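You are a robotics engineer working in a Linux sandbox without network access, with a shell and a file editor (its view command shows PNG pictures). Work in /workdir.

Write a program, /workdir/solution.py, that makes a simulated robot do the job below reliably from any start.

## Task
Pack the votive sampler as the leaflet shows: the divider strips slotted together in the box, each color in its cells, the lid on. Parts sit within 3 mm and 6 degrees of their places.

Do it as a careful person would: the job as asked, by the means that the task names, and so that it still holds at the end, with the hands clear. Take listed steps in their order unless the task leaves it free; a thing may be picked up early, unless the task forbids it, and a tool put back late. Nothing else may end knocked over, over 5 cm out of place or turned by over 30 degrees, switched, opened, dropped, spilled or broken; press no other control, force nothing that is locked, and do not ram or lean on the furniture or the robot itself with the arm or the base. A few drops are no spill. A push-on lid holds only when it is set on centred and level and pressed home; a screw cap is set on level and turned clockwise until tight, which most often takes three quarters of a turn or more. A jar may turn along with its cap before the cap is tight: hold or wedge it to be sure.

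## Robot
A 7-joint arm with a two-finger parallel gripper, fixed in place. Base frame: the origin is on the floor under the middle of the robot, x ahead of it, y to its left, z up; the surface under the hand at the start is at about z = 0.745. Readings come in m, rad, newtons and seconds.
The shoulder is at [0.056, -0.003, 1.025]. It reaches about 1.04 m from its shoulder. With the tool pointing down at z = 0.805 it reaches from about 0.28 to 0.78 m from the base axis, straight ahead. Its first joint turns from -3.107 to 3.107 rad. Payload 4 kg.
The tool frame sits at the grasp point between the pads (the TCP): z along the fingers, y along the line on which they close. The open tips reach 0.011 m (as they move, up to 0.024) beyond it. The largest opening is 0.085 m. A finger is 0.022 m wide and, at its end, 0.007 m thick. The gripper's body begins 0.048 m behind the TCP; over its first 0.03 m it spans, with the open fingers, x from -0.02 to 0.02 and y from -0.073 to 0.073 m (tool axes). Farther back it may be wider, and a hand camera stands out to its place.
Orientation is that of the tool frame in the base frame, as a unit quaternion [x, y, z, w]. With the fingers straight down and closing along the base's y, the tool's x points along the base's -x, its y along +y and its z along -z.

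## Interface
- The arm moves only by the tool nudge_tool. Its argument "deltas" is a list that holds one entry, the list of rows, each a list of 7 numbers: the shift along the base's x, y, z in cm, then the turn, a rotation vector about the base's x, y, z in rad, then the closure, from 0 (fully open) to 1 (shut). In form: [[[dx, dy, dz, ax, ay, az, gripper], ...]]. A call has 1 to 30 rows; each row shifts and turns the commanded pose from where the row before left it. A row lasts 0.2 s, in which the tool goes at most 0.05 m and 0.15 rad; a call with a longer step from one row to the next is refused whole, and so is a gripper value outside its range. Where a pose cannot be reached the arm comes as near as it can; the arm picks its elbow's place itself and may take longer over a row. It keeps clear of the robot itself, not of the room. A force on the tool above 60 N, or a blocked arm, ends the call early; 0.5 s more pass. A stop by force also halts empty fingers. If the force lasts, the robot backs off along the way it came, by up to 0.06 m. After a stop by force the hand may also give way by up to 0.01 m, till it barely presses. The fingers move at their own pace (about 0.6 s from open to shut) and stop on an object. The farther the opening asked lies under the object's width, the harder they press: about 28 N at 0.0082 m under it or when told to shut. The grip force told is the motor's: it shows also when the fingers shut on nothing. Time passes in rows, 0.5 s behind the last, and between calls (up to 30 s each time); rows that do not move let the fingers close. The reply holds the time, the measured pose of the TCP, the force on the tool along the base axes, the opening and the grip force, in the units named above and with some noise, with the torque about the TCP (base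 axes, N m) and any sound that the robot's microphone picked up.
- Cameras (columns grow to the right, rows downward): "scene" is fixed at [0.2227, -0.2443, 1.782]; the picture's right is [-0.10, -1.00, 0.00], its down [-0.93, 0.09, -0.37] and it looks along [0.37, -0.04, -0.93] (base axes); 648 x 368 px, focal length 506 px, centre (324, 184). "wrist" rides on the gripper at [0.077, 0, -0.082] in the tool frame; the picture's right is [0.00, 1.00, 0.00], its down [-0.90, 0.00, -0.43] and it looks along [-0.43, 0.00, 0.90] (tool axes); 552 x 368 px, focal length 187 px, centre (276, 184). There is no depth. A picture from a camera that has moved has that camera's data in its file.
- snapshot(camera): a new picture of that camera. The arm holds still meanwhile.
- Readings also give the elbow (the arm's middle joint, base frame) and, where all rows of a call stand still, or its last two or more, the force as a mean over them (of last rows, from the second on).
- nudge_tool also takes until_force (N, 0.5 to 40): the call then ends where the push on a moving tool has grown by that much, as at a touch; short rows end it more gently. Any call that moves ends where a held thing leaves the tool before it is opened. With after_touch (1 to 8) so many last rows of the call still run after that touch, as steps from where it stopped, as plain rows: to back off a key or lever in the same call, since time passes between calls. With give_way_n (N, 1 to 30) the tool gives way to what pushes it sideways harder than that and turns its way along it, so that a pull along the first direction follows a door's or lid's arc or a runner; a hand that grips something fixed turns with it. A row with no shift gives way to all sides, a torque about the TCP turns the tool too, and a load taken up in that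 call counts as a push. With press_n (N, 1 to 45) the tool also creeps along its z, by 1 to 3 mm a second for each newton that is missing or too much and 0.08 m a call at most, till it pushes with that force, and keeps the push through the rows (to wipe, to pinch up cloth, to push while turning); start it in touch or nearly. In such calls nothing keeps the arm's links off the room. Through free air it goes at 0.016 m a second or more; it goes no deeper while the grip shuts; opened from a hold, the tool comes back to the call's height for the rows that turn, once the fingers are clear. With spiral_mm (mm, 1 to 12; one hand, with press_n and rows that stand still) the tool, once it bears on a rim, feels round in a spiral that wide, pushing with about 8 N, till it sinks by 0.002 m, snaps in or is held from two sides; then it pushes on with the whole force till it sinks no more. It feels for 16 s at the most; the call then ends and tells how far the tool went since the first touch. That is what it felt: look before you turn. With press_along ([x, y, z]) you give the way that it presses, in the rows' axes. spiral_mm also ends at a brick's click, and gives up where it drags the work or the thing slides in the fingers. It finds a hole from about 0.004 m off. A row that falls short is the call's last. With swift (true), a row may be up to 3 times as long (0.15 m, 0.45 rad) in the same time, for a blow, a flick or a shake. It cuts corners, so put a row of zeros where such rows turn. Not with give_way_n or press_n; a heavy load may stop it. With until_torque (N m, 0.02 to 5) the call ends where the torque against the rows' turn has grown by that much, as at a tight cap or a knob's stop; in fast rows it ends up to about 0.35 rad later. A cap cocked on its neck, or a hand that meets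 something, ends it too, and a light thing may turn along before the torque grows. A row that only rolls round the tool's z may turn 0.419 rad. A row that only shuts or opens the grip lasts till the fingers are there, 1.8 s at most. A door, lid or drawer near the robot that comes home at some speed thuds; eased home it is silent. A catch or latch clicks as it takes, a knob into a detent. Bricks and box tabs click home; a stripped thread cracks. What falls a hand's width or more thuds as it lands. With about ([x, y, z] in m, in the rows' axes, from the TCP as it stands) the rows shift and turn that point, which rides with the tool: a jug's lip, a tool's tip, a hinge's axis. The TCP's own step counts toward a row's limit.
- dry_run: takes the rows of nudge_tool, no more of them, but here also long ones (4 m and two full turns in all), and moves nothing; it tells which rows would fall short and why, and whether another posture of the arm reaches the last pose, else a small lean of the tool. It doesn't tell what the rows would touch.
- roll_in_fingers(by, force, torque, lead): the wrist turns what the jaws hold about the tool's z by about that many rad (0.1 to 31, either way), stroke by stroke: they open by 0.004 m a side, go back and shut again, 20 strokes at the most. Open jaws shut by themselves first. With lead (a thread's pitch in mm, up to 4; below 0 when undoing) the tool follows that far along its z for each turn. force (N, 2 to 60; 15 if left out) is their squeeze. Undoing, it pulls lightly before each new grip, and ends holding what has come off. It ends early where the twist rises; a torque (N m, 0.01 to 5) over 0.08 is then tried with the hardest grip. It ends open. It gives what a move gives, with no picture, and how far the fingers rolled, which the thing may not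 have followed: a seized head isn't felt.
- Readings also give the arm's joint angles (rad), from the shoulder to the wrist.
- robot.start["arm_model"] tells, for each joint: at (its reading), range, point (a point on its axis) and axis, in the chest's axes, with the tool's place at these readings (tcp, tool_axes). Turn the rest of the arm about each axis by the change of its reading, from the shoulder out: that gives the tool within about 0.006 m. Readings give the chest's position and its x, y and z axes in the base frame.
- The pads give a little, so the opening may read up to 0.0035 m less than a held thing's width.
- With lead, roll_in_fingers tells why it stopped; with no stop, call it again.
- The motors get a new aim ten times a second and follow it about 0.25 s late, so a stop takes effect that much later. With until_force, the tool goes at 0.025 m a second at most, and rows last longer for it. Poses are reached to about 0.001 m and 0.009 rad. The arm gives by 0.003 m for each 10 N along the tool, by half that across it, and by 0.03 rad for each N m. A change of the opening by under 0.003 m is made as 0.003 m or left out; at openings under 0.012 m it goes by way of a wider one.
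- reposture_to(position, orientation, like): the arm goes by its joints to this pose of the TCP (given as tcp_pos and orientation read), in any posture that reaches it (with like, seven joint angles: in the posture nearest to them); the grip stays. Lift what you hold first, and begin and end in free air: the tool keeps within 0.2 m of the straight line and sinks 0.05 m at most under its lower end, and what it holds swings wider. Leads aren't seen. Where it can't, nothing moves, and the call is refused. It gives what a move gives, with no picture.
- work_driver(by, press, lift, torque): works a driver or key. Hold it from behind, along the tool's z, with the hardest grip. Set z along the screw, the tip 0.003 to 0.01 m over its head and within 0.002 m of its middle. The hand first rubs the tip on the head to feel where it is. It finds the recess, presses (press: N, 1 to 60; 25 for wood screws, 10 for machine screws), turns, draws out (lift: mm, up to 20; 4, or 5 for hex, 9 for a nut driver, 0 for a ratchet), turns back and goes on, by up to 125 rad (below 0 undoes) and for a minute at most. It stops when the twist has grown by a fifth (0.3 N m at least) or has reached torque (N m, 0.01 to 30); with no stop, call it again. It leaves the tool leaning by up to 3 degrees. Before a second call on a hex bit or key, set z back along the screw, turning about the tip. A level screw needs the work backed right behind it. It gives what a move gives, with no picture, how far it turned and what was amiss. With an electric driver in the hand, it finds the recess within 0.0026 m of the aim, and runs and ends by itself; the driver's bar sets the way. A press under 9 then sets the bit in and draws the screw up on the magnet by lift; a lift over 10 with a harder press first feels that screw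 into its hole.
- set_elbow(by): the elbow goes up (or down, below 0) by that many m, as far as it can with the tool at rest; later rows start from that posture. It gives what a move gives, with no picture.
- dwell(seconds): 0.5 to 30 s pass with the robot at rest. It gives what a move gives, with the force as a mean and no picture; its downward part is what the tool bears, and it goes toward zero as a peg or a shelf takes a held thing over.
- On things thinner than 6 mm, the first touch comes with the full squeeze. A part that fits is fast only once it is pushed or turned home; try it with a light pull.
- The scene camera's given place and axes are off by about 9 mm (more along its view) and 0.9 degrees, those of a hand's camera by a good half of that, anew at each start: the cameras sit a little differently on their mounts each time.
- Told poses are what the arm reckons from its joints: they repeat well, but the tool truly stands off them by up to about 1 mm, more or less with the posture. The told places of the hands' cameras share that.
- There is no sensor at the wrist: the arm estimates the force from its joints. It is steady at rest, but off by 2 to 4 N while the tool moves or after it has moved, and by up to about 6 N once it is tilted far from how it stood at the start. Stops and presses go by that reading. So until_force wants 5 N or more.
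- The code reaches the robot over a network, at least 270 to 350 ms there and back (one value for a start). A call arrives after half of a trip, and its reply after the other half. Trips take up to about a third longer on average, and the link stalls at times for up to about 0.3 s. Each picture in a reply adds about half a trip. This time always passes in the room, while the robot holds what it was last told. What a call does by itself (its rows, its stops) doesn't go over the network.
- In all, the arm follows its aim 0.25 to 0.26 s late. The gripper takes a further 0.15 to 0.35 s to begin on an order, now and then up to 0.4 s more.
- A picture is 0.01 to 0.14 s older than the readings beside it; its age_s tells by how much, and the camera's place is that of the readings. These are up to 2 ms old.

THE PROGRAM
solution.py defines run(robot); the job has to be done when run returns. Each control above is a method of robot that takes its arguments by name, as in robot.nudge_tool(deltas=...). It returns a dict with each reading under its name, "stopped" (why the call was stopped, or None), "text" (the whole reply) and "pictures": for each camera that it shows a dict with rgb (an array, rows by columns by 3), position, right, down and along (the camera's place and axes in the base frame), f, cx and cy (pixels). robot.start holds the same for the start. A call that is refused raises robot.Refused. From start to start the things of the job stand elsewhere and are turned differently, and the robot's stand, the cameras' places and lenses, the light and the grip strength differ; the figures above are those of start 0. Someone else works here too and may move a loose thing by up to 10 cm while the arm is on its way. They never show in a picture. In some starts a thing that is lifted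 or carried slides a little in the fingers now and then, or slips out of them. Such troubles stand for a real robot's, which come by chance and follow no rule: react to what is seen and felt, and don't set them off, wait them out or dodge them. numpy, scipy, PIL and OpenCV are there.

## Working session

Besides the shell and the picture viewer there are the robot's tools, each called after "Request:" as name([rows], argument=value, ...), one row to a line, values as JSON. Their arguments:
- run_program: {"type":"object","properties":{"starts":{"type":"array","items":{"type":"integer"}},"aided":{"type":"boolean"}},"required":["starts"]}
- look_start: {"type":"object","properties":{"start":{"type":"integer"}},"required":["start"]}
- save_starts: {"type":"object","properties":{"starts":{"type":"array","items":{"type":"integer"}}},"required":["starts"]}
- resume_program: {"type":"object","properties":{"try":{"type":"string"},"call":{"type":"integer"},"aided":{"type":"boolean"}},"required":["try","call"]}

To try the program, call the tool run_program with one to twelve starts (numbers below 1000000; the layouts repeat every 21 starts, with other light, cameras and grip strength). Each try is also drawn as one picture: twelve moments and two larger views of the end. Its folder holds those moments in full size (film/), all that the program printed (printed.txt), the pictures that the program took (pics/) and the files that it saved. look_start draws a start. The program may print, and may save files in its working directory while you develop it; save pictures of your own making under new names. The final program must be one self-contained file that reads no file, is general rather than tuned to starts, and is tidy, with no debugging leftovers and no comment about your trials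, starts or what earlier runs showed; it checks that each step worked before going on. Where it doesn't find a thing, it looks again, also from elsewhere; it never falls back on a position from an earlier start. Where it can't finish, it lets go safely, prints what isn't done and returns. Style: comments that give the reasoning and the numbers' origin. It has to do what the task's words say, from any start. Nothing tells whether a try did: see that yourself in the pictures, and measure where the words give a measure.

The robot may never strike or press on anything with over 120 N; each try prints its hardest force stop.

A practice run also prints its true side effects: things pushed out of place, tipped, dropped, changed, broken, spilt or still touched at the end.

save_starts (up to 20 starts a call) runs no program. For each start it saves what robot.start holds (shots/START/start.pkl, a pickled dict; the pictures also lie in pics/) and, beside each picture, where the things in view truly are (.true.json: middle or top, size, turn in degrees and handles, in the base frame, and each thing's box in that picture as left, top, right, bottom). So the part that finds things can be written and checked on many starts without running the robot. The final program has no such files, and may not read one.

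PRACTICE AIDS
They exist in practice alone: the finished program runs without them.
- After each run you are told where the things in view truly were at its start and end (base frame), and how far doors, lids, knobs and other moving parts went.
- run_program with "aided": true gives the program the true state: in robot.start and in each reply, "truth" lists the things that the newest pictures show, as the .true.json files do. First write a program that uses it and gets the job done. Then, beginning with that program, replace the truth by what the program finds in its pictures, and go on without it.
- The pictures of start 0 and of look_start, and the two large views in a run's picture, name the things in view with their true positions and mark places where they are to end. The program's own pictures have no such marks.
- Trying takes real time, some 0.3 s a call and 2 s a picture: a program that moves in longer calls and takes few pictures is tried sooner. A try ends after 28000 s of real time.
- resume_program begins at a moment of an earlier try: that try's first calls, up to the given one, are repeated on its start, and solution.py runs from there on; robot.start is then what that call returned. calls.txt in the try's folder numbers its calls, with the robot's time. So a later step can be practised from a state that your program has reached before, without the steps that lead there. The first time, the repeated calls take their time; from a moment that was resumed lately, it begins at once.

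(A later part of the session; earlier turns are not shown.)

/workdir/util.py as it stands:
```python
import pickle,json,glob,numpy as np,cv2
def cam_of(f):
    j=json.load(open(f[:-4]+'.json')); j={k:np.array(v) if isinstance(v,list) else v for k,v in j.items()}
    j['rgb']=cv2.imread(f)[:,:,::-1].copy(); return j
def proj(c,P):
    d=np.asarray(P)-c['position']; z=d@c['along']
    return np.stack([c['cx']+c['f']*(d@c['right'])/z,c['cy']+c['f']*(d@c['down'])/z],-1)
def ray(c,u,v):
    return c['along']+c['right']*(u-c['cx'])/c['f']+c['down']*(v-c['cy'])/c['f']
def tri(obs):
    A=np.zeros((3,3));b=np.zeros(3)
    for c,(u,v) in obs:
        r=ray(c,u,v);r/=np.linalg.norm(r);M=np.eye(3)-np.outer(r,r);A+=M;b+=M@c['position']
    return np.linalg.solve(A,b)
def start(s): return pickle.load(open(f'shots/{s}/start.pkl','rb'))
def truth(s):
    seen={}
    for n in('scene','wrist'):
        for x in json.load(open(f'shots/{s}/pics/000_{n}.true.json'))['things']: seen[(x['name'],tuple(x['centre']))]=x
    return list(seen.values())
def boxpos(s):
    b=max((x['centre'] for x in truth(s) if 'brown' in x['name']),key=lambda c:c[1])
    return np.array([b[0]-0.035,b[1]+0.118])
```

View /workdir/pics/a.png

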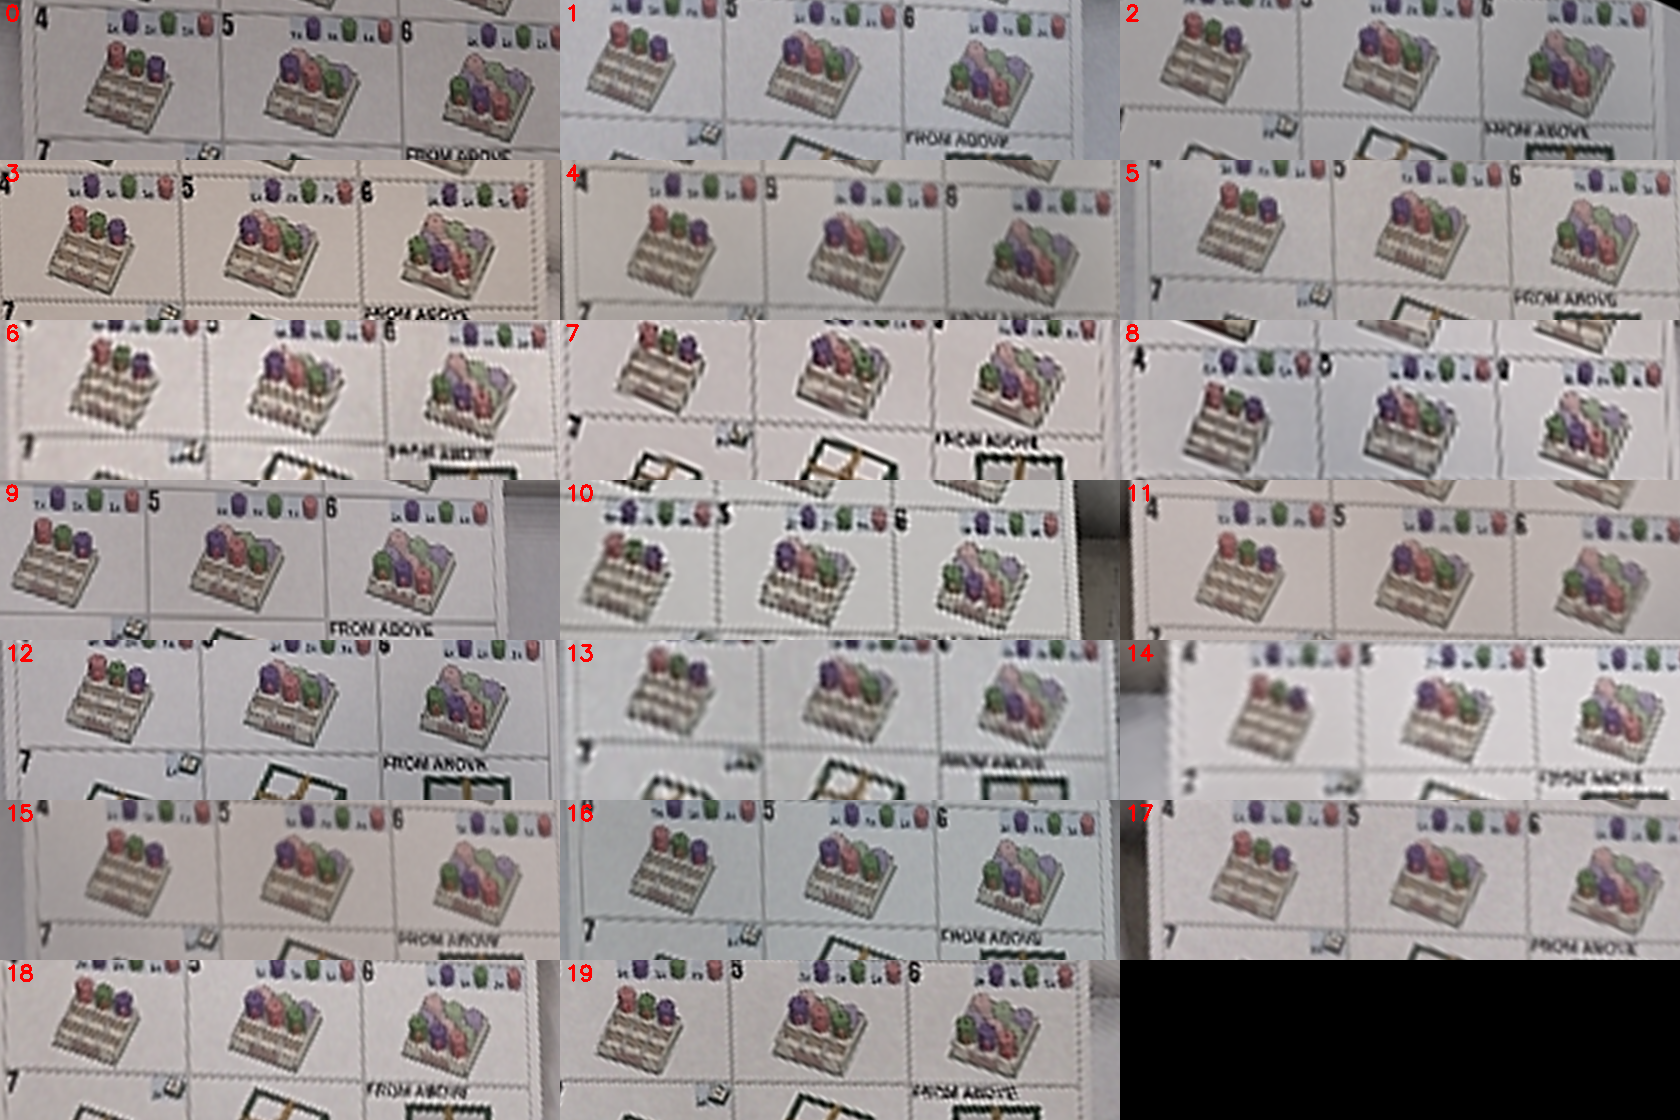

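```bash
cd /workdir; cat > base.py <<'E'
import numpy as np, cv2, pickle
from scipy.spatial.transform import Rotation as Rot
DOWN = Rot.from_quat([0,1,0,0])
def ori(yaw,tilt=0):
    # yaw 180: camera on the far side; tilt>0: fingers point towards the camera's side
    return Rot.from_euler('z',yaw,degrees=True)*Rot.from_euler('y',tilt,degrees=True)*DOWN
class Arm:
    def __init__(s, robot):
        s.r=robot; s.last=robot.start; s.g=0.0; s.log=[]
        s.p,s.R=s.pose()
    def pose(s):
        return np.array(s.last['tcp_pos']), Rot.from_quat(s.last['orientation'])
    def go(s,p=None,R=None,g=None,step=0.04,hold=0,**kw):
        p0,R0=s.p,s.R
        if R is None: R=R0
        if p is None: p=p0
        p=np.array(p,float)
        if g is not None: s.g=g
        d=p-p0; w=(R*R0.inv()).as_rotvec()
        n=int(max(1,np.ceil(np.linalg.norm(d)/step),np.ceil(np.linalg.norm(w)/0.14)))
        rows=[[*(d/n*100),*(w/n),s.g]]*n+[[0]*6+[s.g]]*hold
        rows=[[float(x) for x in r] for r in rows]
        s.last=s.r.nudge_tool(deltas=[rows],**kw)
        s.p,s.R=p,R
        p1,R1=s.pose()
        print('go',np.round(p,4),'err',np.round((p1-p)*1000,1),np.round((R1*R.inv()).as_rotvec()*1000),s.last['stopped'],s.last['time'],'q',np.round(s.last['joint angles'],2),'F',s.last['wrist_force'],'gap',s.last['finger_gap'])
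        return s.last
    def snap(s,tag,cam='wrist'):
        r=s.r.snapshot(camera=cam); c=dict(r['pictures'][cam]); c['tag']=tag
        c['read']={k:v for k,v in s.last.items() if k not in('pictures','text')}; c['truth']=r.get('truth')
        s.log.append(c); return c
    def save(s): pickle.dump(s.log,open('log.pkl','wb'))
E
cat base.py > solution.py; cat >> solution.py <<'E'
def run(robot):
    a=Arm(robot); B=np.array([0.58,-0.26,0])
    a.go(B+[0,0,0.90],ori(40))
    for y in (40,90,135,180,225,270,310):
        a.go(B+[0,0,0.85],ori(y),hold=2); a.snap('box')
    a.go(B+[0,0,0.85],ori(180))
    for y,t,d in ((180,25,[0,0,.85]),(180,25,[-0.03,0,.81]),(180,25,[0,.06,.81]),(180,25,[0,-.06,.81]),(180,-25,[0,0,.85]),(90,-25,[0,0,.85]),(90,0,[0,-.06,.81]),(90,25,[0,0,.81]),(180,0,[0,0,.85]),(270,0,[0,.06,.81]),(270,-25,[0,0,.85])):
        a.go(B+d,ori(y,t),hold=2); a.snap('box')
    for y,t,d in ((270,0,[.035,-.15,.81]),(270,-20,[.035,-.12,.83]),(180,15,[.035,-.118,.82]),(180,15,[.035,-.184,.82]),(90,0,[.035,-.13,.82]),(90,-25,[.035,-.13,.82])):
        a.go(B+d,ori(y,t),hold=2); a.snap('strips')
    a.go(B+[0,-.13,.92],ori(135,20))
    L=np.array([0.555,-0.608,0])
    for y,t,d in ((135,30,[0,0,.88]),(135,30,[0,0,.93]),(135,30,[-.08,.06,.88]),(135,45,[.04,-.04,.86]),(60,0,[-.08,.12,.88]),(135,0,[-.08,.12,.88]),(220,0,[-.08,.12,.88]),(300,0,[-.08,.12,.86])):
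        a.go(L+d,ori(y,t),hold=2); a.snap('lid')
    a.go(B+[0,0,.92],ori(180,0))
    V=np.array([0.423,-0.211,0])
    for y,t,d in ((180,0,[0,0,.83]),(90,0,[0,0,.83]),(90,-30,[0,0,.83]),(180,25,[0,0,.83]),(270,0,[0,0,.83])):
        a.go(V+d,ori(y,t),hold=2); a.snap('votive')
    a.go(B+[0,0,.87],ori(180,0))
    for k in range(3): a.go(hold=2)
    for k in range(6): a.go(a.p+[0.0003,0,0])
    for k in range(6): a.go(a.p+[0,0.0003,0])
    for k in range(6): a.go(R=ori(180+0.15*(k+1)))
    for g in (0.2,0.4,0.5,0.6,0.8,0.9,1.0): a.go(g=g); a.snap('g')
    print(a.last['text'])
    a.go(g=0)
    a.save()
E
```

```text
(no output)
```

Request:
run_program(starts=[0], aided=true)

```text
start 0: the program ran to its end; ended at 166 s after 115 calls; force stops 0; side effects: none; picture: runs/004_start0/film.png
truly, at the start (base frame, m): brown divider strip middle [0.615, -0.378, 0.768], turned 0.0 degrees; white divider strip middle [0.615, -0.411, 0.768], turned 0.0 degrees; brown divider strip middle [0.615, -0.444, 0.768], turned 0.0 degrees; white divider strip middle [0.615, -0.477, 0.768], turned 0.0 degrees; pink votive middle [0.51, -0.077, 0.779], turned -88.0 degrees; pink votive middle [0.682, -0.128, 0.779], turned -72.0 degrees; pink votive middle [0.614, 0.081, 0.779], turned 1.0 degrees; green votive middle [0.535, 0.073, 0.779], turned -88.0 degrees; green votive middle [0.735, -0.289, 0.779], turned 79.0 degrees; green votive middle [0.708, 0.069, 0.779], turned 71.0 degrees; purple votive middle [0.423, -0.211, 0.77], turned 29.0 degrees; purple votive middle [0.583, -0.096, 0.779], turned 1.0 degrees; purple votive middle [0.644, -0.043, 0.779], turned -166.0 degrees; window lid middle [0.555, -0.608, 0.794], turned 69.0 degrees;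 sampler box middle [0.58, -0.26, 0.771], turned -90.0 degrees; sampler packing board middle [0.625, -0.26, 0.754], turned -90.0 degrees
truly, at the end (base frame, m): brown divider strip middle [0.615, -0.378, 0.768], turned 0.0 degrees; white divider strip middle [0.615, -0.411, 0.768], turned 0.0 degrees; brown divider strip middle [0.615, -0.444, 0.768], turned 0.0 degrees; white divider strip middle [0.615, -0.477, 0.768], turned 0.0 degrees; pink votive middle [0.51, -0.077, 0.779], turned -88.0 degrees; pink votive middle [0.682, -0.128, 0.779], turned -72.0 degrees; pink votive middle [0.614, 0.081, 0.779], turned 1.0 degrees; green votive middle [0.535, 0.073, 0.779], turned -88.0 degrees; green votive middle [0.735, -0.289, 0.779], turned 79.0 degrees; green votive middle [0.708, 0.069, 0.779], turned 71.0 degrees; purple votive middle [0.413, -0.296, 0.77], turned 32.0 degrees; purple votive middle [0.583, -0.096, 0.779], turned 1.0 degrees; purple votive middle [0.644, -0.043, 0.779], turned -166.0 degrees; window lid middle [0.555, -0.608, 0.794], turned 69.0 degrees; sampler box middle [0.58, -0.26, 0.771], turned -90.0 degrees; sampler packing board middle [0.625, -0.26, 0.754], turned -90.0 degrees
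] [   8. -140.    3.] None 146.5 q [-0.87  0.83 -0.7   1.4   0.53  0.98  0.11] F [-1.6, -0.5, -1.4] gap 0.0851
go [ 0.5818 -0.2582  0.87  ] err [-2.3  1.2 -0.9] [   9. -140.    0.] None 147.6 q [-0.87  0.83 -0.7   1.4   0.53  0.98  0.11] F [-1.8, -0.6, -1.3] gap 0.0851
go [ 0.5818 -0.2582  0.87  ] err [-2.3  1.2 -0.8] [  11. -142.    6.] None 148.6 q [-0.87  0.83 -0.7   1.4   0.53  0.98  0.12] F [-0.9, -0.6, -1.2] gap 0.0851
go [ 0.5818 -0.2582  0.87  ] err [-2.3  1.2 -1. ] [  11. -140.    3.] None 149.6 q [-0.87  0.83 -0.7   1.4   0.53  0.98  0.12] F [-0.6, -0.6, -1.2] gap 0.0851
go [ 0.5818 -0.2582  0.87  ] err [-2.3  1.2 -0.9] [  11. -142.    0.] None 150.6 q [-0.87  0.83 -0.7   1.4   0.53  0.98  0.12] F [-0.7, -0.3, -1.2] gap 0.0851
go [ 0.5818 -0.2582  0.87  ] err [-2.3  1.2 -0.9] [  11. -142.    0.] None 152.0 q [-0.87  0.83 -0.7   1.4   0.53  0.98  0.12] F [-0.7, -0.4, -1.3] gap 0.0681
go [ 0.5818 -0.2582  0.87  ] err [-2.3  1.2 -0.9] [  11. -142.    0.] None 153.9 q [-0.87  0.83 -0.7   1.4   0.53  0.98  0.12] F [-0.7, -0.4, -1.0] gap 0.0511
go [ 0.5818 -0.2582  0.87  ] err [-2.3  1.2 -0.9] [  11. -142.    0.] None 155.8 q [-0.87  0.83 -0.7   1.4   0.53  0.98  0.12] F [-0.8, -0.4, -1.3] gap 0.0422
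go [ 0.5818 -0.2582  0.87  ] err [-2.3  1.2 -0.9] [  11. -142.    0.] None 157.7 q [-0.87  0.83 -0.7   1.4   0.53  0.98  0.12] F [-0.8, -0.4, -1.2] gap 0.034
go [ 0.5818 -0.2582  0.87  ] err [-2.3  1.2 -0.9] [  11. -142.    0.] None 159.5 q [-0.87  0.83 -0.7   1.4   0.53  0.98  0.12] F [-0.8, -0.4, -1.3] gap 0.017
go [ 0.5818 -0.2582  0.87  ] err [-2.3  1.2 -0.9] [  11. -142.    0.] None 161.4 q [-0.87  0.83 -0.7   1.4   0.53  0.98  0.12] F [-0.8, -0.4, -1.4] gap 0.0085
go [ 0.5818 -0.2582  0.87  ] err [-2.3  1.2 -0.9] [  11. -142.    0.] None 163.3 q [-0.87  0.83 -0.7   1.4   0.53  0.98  0.12] F [-0.9, -0.5, -1.2] gap 0.0
time: 163.3
tcp_pos: [0.5795, -0.257, 0.8691]
orientation: [0.997, 0.008, 0.071, -0.005]
wrist_force: [-0.9, -0.5, -1.2]
mean force: [-0.87, -0.42, -1.3]
wrist_torque: [0.13, -0.15, 0.01]
finger_gap: 0.0
gripper_force: 22.5
joint angles: [-0.873, 0.834, -0.702, 1.395, 0.532, 0.977, 0.119]
elbow: [0.253, -0.2412, 1.3111]
joints allow a turn about the tool's z of: [4.189, -3.316]
chest position: [0.0003, 0.0002, 1.0249]
chest axes: [[1.0, 0.0, 0.0], [0.0, 1.0, 0.0], [0.0, 0.0, 1.0]]
go [ 0.5818 -0.2582  0.87  ] err [-2.3  1.2 -0.9] [  11. -142.    0.] None 165.6 q [-0.87  0.83 -0.7   1.4   0.53  0.98  0.12] F [-0.9, -0.3, -1.3] gap 0.0851
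```

```bash
cd /workdir; cut -c1-175 runs/004_start0/printed.txt | sed 's/  */ /g' | head -66; ls runs/004_start0
```

```text
go [ 0.58 -0.26 0.9 ] err [-0.3 0.2 -0.1] [2. 7. 4.] None 2.5 q [-0.54 0.78 -0.16 1.19 0.12 1.19 -2.05] F [-1.5, -0.6, 0.6] gap 0.0851
go [ 0.58 -0.26 0.85] err [-0.2 -0.2 -0.4] [1. 3. 4.] None 4.1 q [-0.55 0.83 -0.17 1.25 0.14 1.07 -2.07] F [-0.4, 0.3, 0.2] gap 0.0851
go [ 0.58 -0.26 0.85] err [-0.1 -0.3 -0.2] [0. 3. 3.] None 7.2 q [-0.65 0.86 -0.38 1.25 0.32 1.09 -1.32] F [0.6, -0.5, 0.7] gap 0.0851
go [ 0.58 -0.26 0.85] err [-0.3 0.1 -0.3] [4. 0. 1.] None 10.1 q [-0.74 0.9 -0.56 1.25 0.47 1.13 -0.63] F [-0.3, 0.8, 0.7] gap 0.0851
go [ 0.58 -0.26 0.85] err [-0.2 -0.4 -0.3] [2. 2. 2.] None 12.9 q [-0.81 0.95 -0.74 1.24 0.63 1.18 0.06] F [-0.8, -0.8, -0.3] gap 0.0851
go [ 0.58 -0.26 0.85] err [-0.6 0.1 -0.4] [-2. -1. 0.] None 15.8 q [-0.87 1. -0.9 1.25 0.77 1.24 0.76] F [-0.9, -1.9, 0.5] gap 0.0851
go [ 0.58 -0.26 0.85] err [-0.5 0.3 0. ] [-0. -3. 6.] None 18.7 q [-0.91 1.06 -1.04 1.24 0.89 1.31 1.48] F [-0.5, 1.8, -0.5] gap 0.0851
go [ 0.58 -0.26 0.85] err [-0.4 -0.1 -0.3] [ 4. -2. 2.] None 21.4 q [-0.94 1.12 -1.18 1.24 1. 1.38 2.12] F [-0.1, -1.5, 1.4] gap 0.0851
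go [ 0.58 -0.26 0.85] err [-0.4 0.1 0. ] [2. 2. 2.] None 26.1 q [-0.81 0.95 -0.74 1.24 0.63 1.19 0.05] F [-2.3, 0.7, -1.2] gap 0.0851
go [ 0.58 -0.26 0.85] err [-0.5 0. 0.2] [-3. 3. 3.] None 28.1 q [-1.08 0.81 -0.8 1.72 0.74 0.49 -0.03] F [0.8, 2.4, 2.2] gap 0.0851
go [ 0.55 -0.26 0.81] err [-0.1 0.1 0.1] [-3. 3. 3.] None 30.2 q [-1.08 0.82 -0.7 1.84 0.8 0.34 -0.07] F [-0.4, 1.7, 1.9] gap 0.0851
go [ 0.58 -0.2 0.81] err [-0.8 0. -0.4] [ 1. 1. -4.] None 32.3 q [-0.86 0.77 -0.58 1.86 0.79 0.27 -0.23] F [-0.1, 0.7, 1.5] gap 0.0851
go [ 0.58 -0.32 0.81] err [-0.5 -0.5 -0.1] [ 0. 1. -2.] None 34.6 q [-1.14 0.95 -0.8 1.62 0.77 0.5 0.08] F [1.6, 0.5, 0.0] gap 0.0851
go [ 0.58 -0.26 0.85] err [-0.2 0.1 0. ] [-2. 1. -2.] None 37.7 q [-0.5 1.24 -0.58 0.52 0.65 1.88 0.23] F [-0.7, -0.8, 0.2] gap 0.0851
go [ 0.58 -0.26 0.85] err [-0.3 0.4 0. ] [-3. -1. 4.] None 41.8 q [-0.85 1.08 -0.56 0.92 0.12 1.44 -1.09] F [-3.5, -0.5, -1.3] gap 0.0851
go [ 0.58 -0.32 0.81] err [ 0. 0. -0.1] [1. 1. 0.] None 44.3 q [-0.74 0.98 -0.4 1.14 0.37 1.09 -1.25] F [0.7, 0.2, -0.1] gap 0.0851
go [ 0.58 -0.26 0.81] err [-0.1 0. -0.3] [ 2. 1. -2.] None 46.8 q [-0.29 0.83 -0.07 1.51 0.68 0.82 -1.81] F [-0.4, -0.8, -0.7] gap 0.0851
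go [ 0.58 -0.26 0.85] err [-0.9 -0.1 -0.5] [-4. -2. 0.] None 50.9 q [-0.82 0.95 -0.75 1.25 0.65 1.18 0.04] F [0.0, 0.1, -0.6] gap 0.0851
go [ 0.58 -0.2 0.81] err [-0.8 0. 0.3] [-0. -3. 3.] None 55.0 q [-0.86 1.08 -1.03 1.39 0.95 1.2 1.3 ] F [-0.1, -0.2, 0.0] gap 0.0851
go [ 0.58 -0.26 0.85] err [-0.3 0.2 0. ] [6. 3. 2.] None 57.5 q [-0.69 0.95 -0.85 1.46 1.19 1.25 1.09] F [0.9, 0.6, -1.9] gap 0.0851
go [ 0.615 -0.41 0.81 ] err [-0.6 -0.4 -0.2] [1. 1. 1.] None 60.2 q [-0.86 1.31 -1.02 0.63 0.97 1.49 1.9 ] F [-1.1, 0.2, -1.5] gap 0.0851
go [ 0.615 -0.38 0.83 ] err [-0.4 0.6 -0.5] [ 1. -1. 0.] None 62.5 q [-0.81 1.12 -0.89 1.1 1.19 1.28 1.46] F [0.4, -1.4, -0.1] gap 0.0851
go [ 0.615 -0.378 0.82 ] err [-0.7 0.3 0.6] [ 2. -1. 0.] None 66.5 q [-1.05 1.1 -0.9 1.16 0.78 0.98 0.21] F [-0.2, 2.1, -0.8] gap 0.0851
go [ 0.615 -0.444 0.82 ] err [-0.1 0.8 -0.1] [ 2. -1. 0.] None 68.7 q [-1.05 1.19 -0.9 0.92 0.74 1.09 0.39] F [-1.5, 2.1, -0.9] gap 0.0851
go [ 0.615 -0.39 0.82 ] err [0. 0.8 0.4] [-6. -3. 3.] None 72.7 q [-0.77 1.15 -0.55 0.74 0.51 1.34 -1.16] F [-1.3, -0.2, 0.6] gap 0.0851
go [ 0.615 -0.39 0.82 ] err [-1.5 2.5 -0.7] [-140. -8. 3.] None 75.1 q [-0.72 1.44 -0.62 0.04 0.37 1.85 -0.91] F [-0.6, 0.2, -0.8] gap 0.0851
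go [ 0.58 -0.39 0.92] err [-2.5 2.2 0.7] [ -97. -105. 6.] None 78.4 q [-0.9 0.67 -0.48 1.54 0.71 0.6 -0.71] F [-1.8, -1.9, -1.5] gap 0.0851
go [ 0.555 -0.608 0.88 ] err [-2.7 1.8 -0.1] [ -97. -104. 5.] None 80.8 q [-1.19 0.96 -0.54 1.23 0.76 0.44 -0.38] F [1.3, 2.0, -0.9] gap 0.0851
go [ 0.555 -0.608 0.93 ] err [-2.6 2.7 -0.1] [ -97. -104. 5.] None 82.8 q [-1.22 0.92 -0.63 1.18 0.74 0.55 -0.34] F [-0.1, 0.4, -0.6] gap 0.0851
go [ 0.475 -0.548 0.88 ] err [-3.1 2.6 0. ] [ -97. -102. 3.] None 85.1 q [-1.25 0.76 -0.43 1.64 0.81 0.19 -0.51] F [1.8, 0.0, 1.1] gap 0.0851
go [ 0.595 -0.648 0.86 ] err [-3. 2.2 -0.4] [-99. -98. 11.] None 87.6 q [-0.99 1.01 -0.12 1.28 0.77 -0.08 -0.59] F [2.7, 2.1, 0.7] gap 0.0851
go [ 0.475 -0.488 0.88 ] err [-2.2 2.1 0. ] [-125. 64. 9.] None 91.5 q [-0.8 0.88 0.02 1.03 0.13 1.19 -1.32] F [0.4, 0.3, 0.9] gap 0.0851
go [ 0.475 -0.488 0.88 ] err [-2.4 2. 0. ] [ -96. -107. 2.] None 95.2 q [-1.05 0.85 -0.36 1.16 0.3 1.04 -0.1 ] F [-0.7, -1.9, -0.1] gap 0.0851
go [ 0.475 -0.488 0.88 ] err [-2.9 1.8 -0.4] [ 95. -108. 4.] None 99.0 q [-1.2 1.05 -0.77 0.9 0.52 1.36 1.35] F [1.6, 0.8, -1.6] gap 0.0851
go [ 0.475 -0.488 0.86 ] err [-2.4 2. -0.5] [120. 76. 6.] None 102.7 q [-1.09 1.2 -0.91 0.65 0.77 1.64 2.7 ] F [0.5, 0.6, 0.7] gap 0.0851
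go [ 0.58 -0.26 0.92] err [-3.1 1.2 -0.3] [ 8. -140. 2.] None 107.0 q [-0.8 0.72 -0.55 1.34 0.33 1.05 0.25] F [-2.6, 0.9, -0.5] gap 0.0851
go [ 0.423 -0.211 0.83 ] err [-2.7 1.9 -0.6] [ 10. -142. 6.] None 109.2 q [-0.98 0.57 -0.53 2.02 0.39 0.53 0.21] F [1.5, 0.0, -1.1] gap 0.0851
go [ 0.423 -0.211 0.83 ] err [-2.3 1.4 0.1] [-142. -3. 1.] None 113.3 q [-0.35 0.52 0.12 1.99 0.12 0.57 -1.22] F [-0.7, -1.9, -0.2] gap 0.0851
go [ 0.423 -0.211 0.83 ] err [-2.4 1.4 -0.2] [-144. -10. -1.] None 115.8 q [-0.85 0.7 -0.17 1.7 -0.22 1. -0.72] F [-0.6, 1.0, -2.0] gap 0.0851
go [ 0.423 -0.211 0.83 ] err [-2.2 1.9 -0.5] [ 4. -146. 9.] None 120.1 q [-1.34 0.63 -0.67 2.36 0.39 -0.14 0.46] F [0.4, 1.7, 1.0] gap 0.0851
go [ 0.423 -0.211 0.83 ] err [-2.2 1.6 -0.3] [143. 7. 6.] None 124.2 q [-1.26 0.93 -1.13 1.8 0.81 1.06 1.42] F [-1.6, 0.0, -0.7] gap 0.0851
go [ 0.58 -0.26 0.87] err [-2.6 1.4 -0.7] [ 10. -140. 4.] None 127.9 q [-0.88 0.83 -0.7 1.4 0.53 0.98 0.11] F [-1.2, -0.1, -0.6] gap 0.0851
go [ 0.58 -0.26 0.87] err [-2.7 1.5 -0.7] [ 8. -142. 8.] None 129.3 q [-0.88 0.83 -0.7 1.4 0.53 0.97 0.11] F [-1.8, 0.1, 1.3] gap 0.0851
go [ 0.58 -0.26 0.87] err [-2.7 1.5 -0.8] [ 8. -140. 8.] None 130.7 q [-0.88 0.83 -0.7 1.4 0.53 0.97 0.11] F [-1.9, 0.3, 1.3] gap 0.0851
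go [ 0.58 -0.26 0.87] err [-2.7 1.6 -0.8] [ 8. -142. 8.] None 132.1 q [-0.88 0.83 -0.7 1.4 0.53 0.97 0.11] F [-1.8, 0.3, 1.3] gap 0.0851
go [ 0.5803 -0.26 0.87 ] err [-1.7 1.6 -0.8] [ 8. -140. 8.] None 133.1 q [-0.88 0.83 -0.7 1.4 0.53 0.98 0.11] F [-0.4, -0.1, -0.6] gap 0.0851
go [ 0.5806 -0.26 0.87 ] err [-2.1 1.6 -0.9] [ 8. -140. 8.] None 134.1 q [-0.88 0.83 -0.7 1.4 0.53 0.98 0.11] F [-0.6, -0.1, -0.4] gap 0.0851
go [ 0.5809 -0.26 0.87 ] err [-2.4 1.6 -0.9] [ 8. -142. 8.] None 135.1 q [-0.88 0.83 -0.7 1.4 0.53 0.98 0.11] F [-0.5, -0.1, -0.6] gap 0.0851
go [ 0.5812 -0.26 0.87 ] err [-2.7 1.6 -0.9] [ 8. -142. 8.] None 136.2 q [-0.88 0.83 -0.7 1.4 0.53 0.98 0.11] F [-0.3, 0.1, -0.5] gap 0.0851
go [ 0.5815 -0.26 0.87 ] err [-2. 1.6 -0.6] [ 8. -140. 8.] None 137.2 q [-0.87 0.83 -0.7 1.39 0.53 0.98 0.11] F [-1.0, -1.4, -0.5] gap 0.0851
go [ 0.5818 -0.26 0.87 ] err [-2.4 1.6 -0.5] [ 8. -142. 8.] None 138.2 q [-0.87 0.83 -0.7 1.39 0.53 0.98 0.11] F [-1.1, -1.4, -0.2] gap 0.0851
go [ 0.5818 -0.2597 0.87 ] err [-2.4 1.3 -0.5] [ 8. -142. 8.] None 139.2 q [-0.87 0.83 -0.7 1.39 0.53 0.98 0.11] F [-1.1, -1.5, -0.3] gap 0.0851
go [ 0.5818 -0.2594 0.87 ] err [-2.2 1.9 -0.7] [ 8. -140. 8.] None 140.2 q [-0.87 0.83 -0.7 1.4 0.53 0.98 0.11] F [-1.6, -1.5, -0.6] gap 0.0851
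go [ 0.5818 -0.2591 0.87 ] err [-2.2 1.5 -0.6] [ 8. -140. 8.] None 141.4 q [-0.87 0.83 -0.7 1.4 0.53 0.98 0.11] F [-1.6, -1.6, -0.4] gap 0.0851
go [ 0.5818 -0.2588 0.87 ] err [-2.2 1.1 -0.6] [ 8. -142. 8.] None 142.4 q [-0.87 0.83 -0.7 1.4 0.53 0.98 0.11] F [-1.5, -1.7, -0.7] gap 0.0851
go [ 0.5818 -0.2585 0.87 ] err [-2.3 1.7 -1. ] [ 8. -140. 8.] None 143.5 q [-0.87 0.83 -0.7 1.4 0.53 0.98 0.11] F [-1.7, -0.5, -1.5] gap 0.0851
go [ 0.5818 -0.2582 0.87 ] err [-2.3 1.2 -0.9] [ 8. -142. 8.] None 144.5 q [-0.87 0.83 -0.7 1.4 0.53 0.98 0.11] F [-1.8, -0.7, -1.1] gap 0.0851
go [ 0.5818 -0.2582 0.87 ] err [-2.3 1.2 -0.9] [ 8. -140. 5.] None 145.5 q [-0.87 0.83 -0.7 1.4 0.53 0.98 0.11] F [-1.8, -0.4, -1.4] gap 0.0851
go [ 0.5818 -0.2582 0.87 ] err [-2.3 1.2 -0.9] [ 8. -140. 3.] None 146.5 q [-0.87 0.83 -0.7 1.4 0.53 0.98 0.11] F [-1.6, -0.5, -1.4] gap 0.0851
go [ 0.5818 -0.2582 0.87 ] err [-2.3 1.2 -0.9] [ 9. -140. 0.] None 147.6 q [-0.87 0.83 -0.7 1.4 0.53 0.98 0.11] F [-1.8, -0.6, -1.3] gap 0.0851
go [ 0.5818 -0.2582 0.87 ] err [-2.3 1.2 -0.8] [ 11. -142. 6.] None 148.6 q [-0.87 0.83 -0.7 1.4 0.53 0.98 0.12] F [-0.9, -0.6, -1.2] gap 0.0851
go [ 0.5818 -0.2582 0.87 ] err [-2.3 1.2 -1. ] [ 11. -140. 3.] None 149.6 q [-0.87 0.83 -0.7 1.4 0.53 0.98 0.12] F [-0.6, -0.6, -1.2] gap 0.0851
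go [ 0.5818 -0.2582 0.87 ] err [-2.3 1.2 -0.9] [ 11. -142. 0.] None 150.6 q [-0.87 0.83 -0.7 1.4 0.53 0.98 0.12] F [-0.7, -0.3, -1.2] gap 0.0851
go [ 0.5818 -0.2582 0.87 ] err [-2.3 1.2 -0.9] [ 11. -142. 0.] None 152.0 q [-0.87 0.83 -0.7 1.4 0.53 0.98 0.12] F [-0.7, -0.4, -1.3] gap 0.0681
go [ 0.5818 -0.2582 0.87 ] err [-2.3 1.2 -0.9] [ 11. -142. 0.] None 153.9 q [-0.87 0.83 -0.7 1.4 0.53 0.98 0.12] F [-0.7, -0.4, -1.0] gap 0.0511
go [ 0.5818 -0.2582 0.87 ] err [-2.3 1.2 -0.9] [ 11. -142. 0.] None 155.8 q [-0.87 0.83 -0.7 1.4 0.53 0.98 0.12] F [-0.8, -0.4, -1.3] gap 0.0422
calls.txt
film
film.png
log.pkl
pics
printed.txt
solution.py
```

```bash
cd /workdir; cat > show.py <<'E'
import sys,pickle,cv2,numpy as np
# show.py log.pkl out cols scale idx...
L=pickle.load(open(sys.argv[1],'rb'));out,cols,sc=sys.argv[2],int(sys.argv[3]),float(sys.argv[4])
ims=[]
for i in map(int,sys.argv[5:]):
    im=cv2.resize(L[i]['rgb'][:,:,::-1].copy(),None,fx=sc,fy=sc,interpolation=cv2.INTER_CUBIC if sc>1 else cv2.INTER_AREA)
    cv2.putText(im,f"{i} {L[i].get('tag','')}",(5,15),0,0.5,(0,255,255),1);ims.append(im)
H=max(i.shape[0] for i in ims);W=max(i.shape[1] for i in ims)
ims=[cv2.copyMakeBorder(i,0,H-i.shape[0],0,W-i.shape[1],0) for i in ims]
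while len(ims)%cols: ims.append(np.zeros_like(ims[0]))
cv2.imwrite(out,np.vstack([np.hstack(ims[i:i+cols]) for i in range(0,len(ims),cols)]))
E
python3 - <<'E'
import pickle
L=pickle.load(open('runs/004_start0/log.pkl','rb'))
for i,c in enumerate(L):
    t=c['truth']
    if isinstance(t,dict): t=t.get('things',t)
    print(i,c['tag'],c['read']['time'],[x['centre'] for x in t if 'purple' in x['name'] and x['centre'][0]<0.5],end=' | ')
E
python3 show.py runs/004_start0/log.pkl pics/a.png 3 1 3 8 9 13 18 22 24 25 28 32 33 43
```

```text
0 box 4.1 [[0.423, -0.211, 0.77]] | 1 box 7.2 [[0.423, -0.211, 0.77]] | 2 box 10.1 [[0.423, -0.211, 0.77]] | 3 box 12.9 [[0.423, -0.211, 0.77]] | 4 box 15.8 [[0.423, -0.211, 0.77]] | 5 box 18.7 [[0.423, -0.211, 0.77]] | 6 box 21.4 [[0.423, -0.211, 0.77]] | 7 box 28.1 [[0.423, -0.211, 0.77]] | 8 box 30.2 [[0.423, -0.211, 0.77]] | 9 box 32.3 [[0.423, -0.211, 0.77]] | 10 box 34.6 [[0.423, -0.211, 0.77]] | 11 box 37.7 [[0.423, -0.211, 0.77]] | 12 box 41.8 [[0.423, -0.211, 0.77]] | 13 box 44.3 [[0.423, -0.211, 0.77]] | 14 box 46.8 [[0.423, -0.211, 0.77]] | 15 box 50.9 [[0.423, -0.211, 0.77]] | 16 box 55.0 [[0.423, -0.211, 0.77]] | 17 box 57.5 [[0.423, -0.211, 0.77]] | 18 strips 60.2 [[0.423, -0.211, 0.77]] | 19 strips 62.5 [[0.423, -0.211, 0.77]] | 20 strips 66.5 [[0.423, -0.211, 0.77]] | 21 strips 68.7 [[0.423, -0.211, 0.77]] | 22 strips 72.7 [[0.423, -0.211, 0.77]] | 23 strips 75.1 [[0.423, -0.211, 0.77]] | 24 lid 80.8 [[0.423, -0.211, 0.77]] | 25 lid 82.8 [[0.423, -0.211, 0.77]] | 26 lid 85.1 [[0.423, -0.211, 0.77]] | 27 lid 87.6 [[0.423, -0.211, 0.77]] | 28 lid 91.5 [[0.423, -0.211, 0.77]] | 29 lid 95.2 [[0.423, -0.211, 0.77]] | 30 lid 99.0 [[0.423, -0.211, 0.77]] | 31 lid 102.7 [[0.423, -0.211, 0.77]] | 32 votive 109.2 [[0.413, -0.296, 0.77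]] | 33 votive 113.3 [[0.413, -0.296, 0.77]] | 34 votive 115.8 [[0.413, -0.296, 0.77]] | 35 votive 120.1 [[0.413, -0.296, 0.77]] | 36 votive 124.2 [[0.413, -0.296, 0.77]] | 37 g 152.0 [[0.413, -0.296, 0.77]] | 38 g 153.9 [[0.413, -0.296, 0.77]] | 39 g 155.8 [[0.413, -0.296, 0.77]] | 40 g 157.7 [[0.413, -0.296, 0.77]] | 41 g 159.5 [[0.413, -0.296, 0.77]] | 42 g 161.4 [[0.413, -0.296, 0.77]] | 43 g 163.3 [[0.413, -0.296, 0.77]] | 
```

View /workdir/pics/a.png

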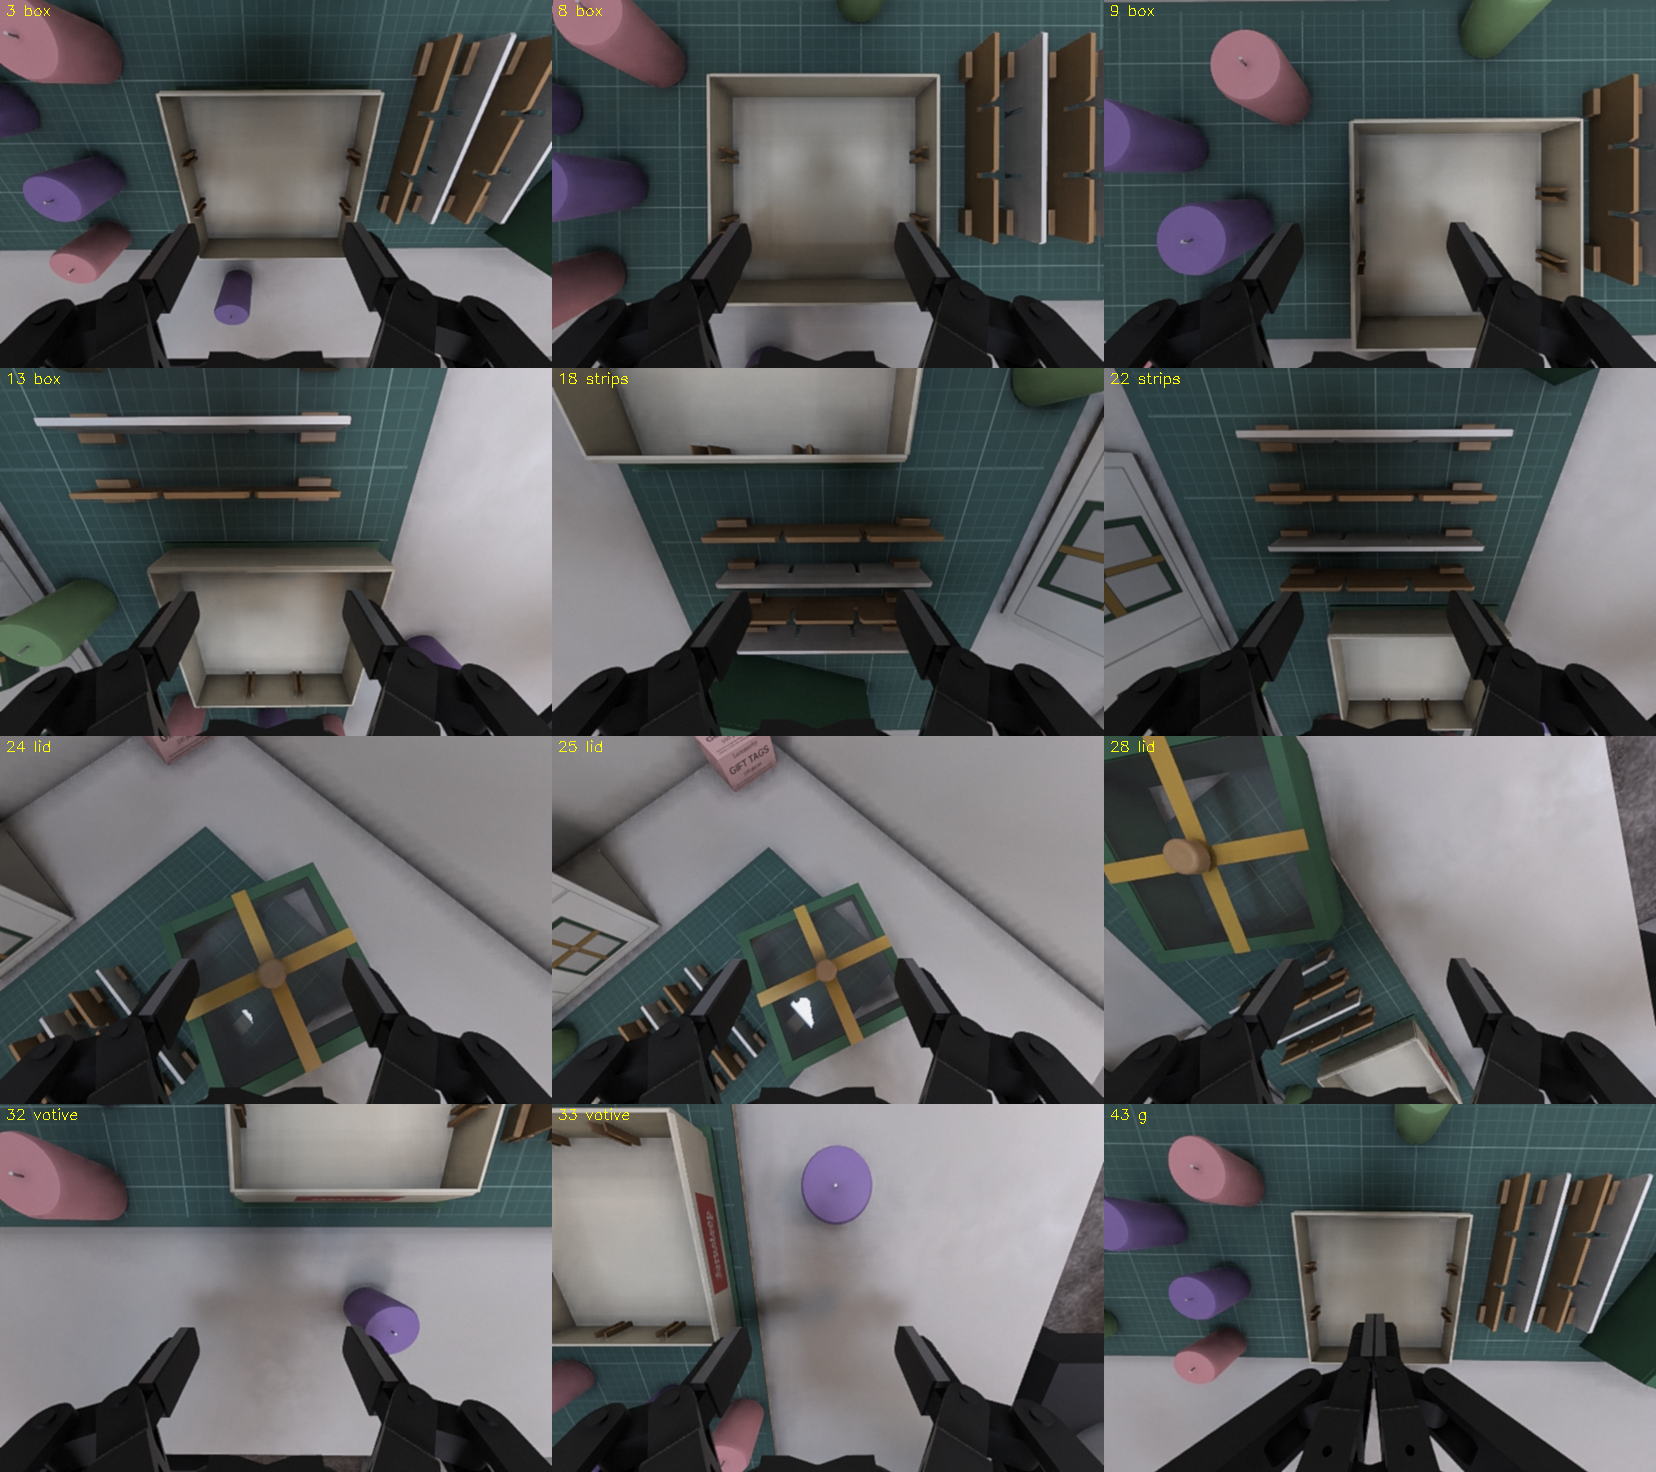

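```bash
cd /workdir; python3 - <<'E'
from util import *
from scipy.spatial.transform import Rotation as Rot
np.set_printoptions(precision=4,suppress=True,linewidth=200)
ims=[]
for s in range(20):
    d=start(s);c=d['pictures']['wrist'];R=np.array(d['arm_model']['tool_axes']).T
    Rc=np.c_[c['right'],c['down'],c['along']]
    if s<8: print(s,R.T@(c['position']-d['tcp_pos']),Rot.from_matrix(R.T@Rc).as_rotvec(degrees=True),d['arm_model']['point'][0],d['arm_model']['range'][6],d['finger_gap'])
    ims.append(cv2.resize(c['rgb'][200:368,100:452],None,fx=1,fy=1))
cv2.imwrite('pics/a.png',np.vstack([np.hstack(ims[i:i+4]) for i in range(0,20,4)])[:,:,::-1])
E
```

```text
0 [ 0.0776 -0.0001 -0.0814] [-20.0066 -19.9183  88.3747] [0.06, 0.0, -0.1284] [-3.05433, 3.05433] 0.0851
1 [ 0.077  -0.0002 -0.0812] [-20.0289 -19.9902  88.3403] [0.06, 0.0, -0.1284] [-3.05433, 3.05433] 0.0853
2 [ 0.0772  0.0006 -0.0814] [-20.0621 -19.9861  88.3024] [0.06, 0.0, -0.1284] [-3.05433, 3.05433] 0.0853
3 [ 0.0775  0.0001 -0.0814] [-20.0711 -19.9678  88.3939] [0.06, 0.0, -0.1284] [-3.05433, 3.05433] 0.0851
4 [ 0.0769 -0.0001 -0.0812] [-20.0261 -20.0562  88.405 ] [0.06, 0.0, -0.1284] [-3.05433, 3.05433] 0.0851
5 [ 0.0766 -0.0001 -0.0814] [-19.9312 -20.0578  88.3356] [0.06, 0.0, -0.1284] [-3.05433, 3.05433] 0.0853
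6 [ 0.0767  0.0003 -0.0815] [-19.9926 -19.9619  88.3563] [0.06, 0.0, -0.1284] [-3.05433, 3.05433] 0.0853
7 [ 0.0769 -0.0006 -0.0813] [-20.0565 -19.9892  88.4249] [0.06, 0.0, -0.1284] [-3.05433, 3.05433] 0.0852
```

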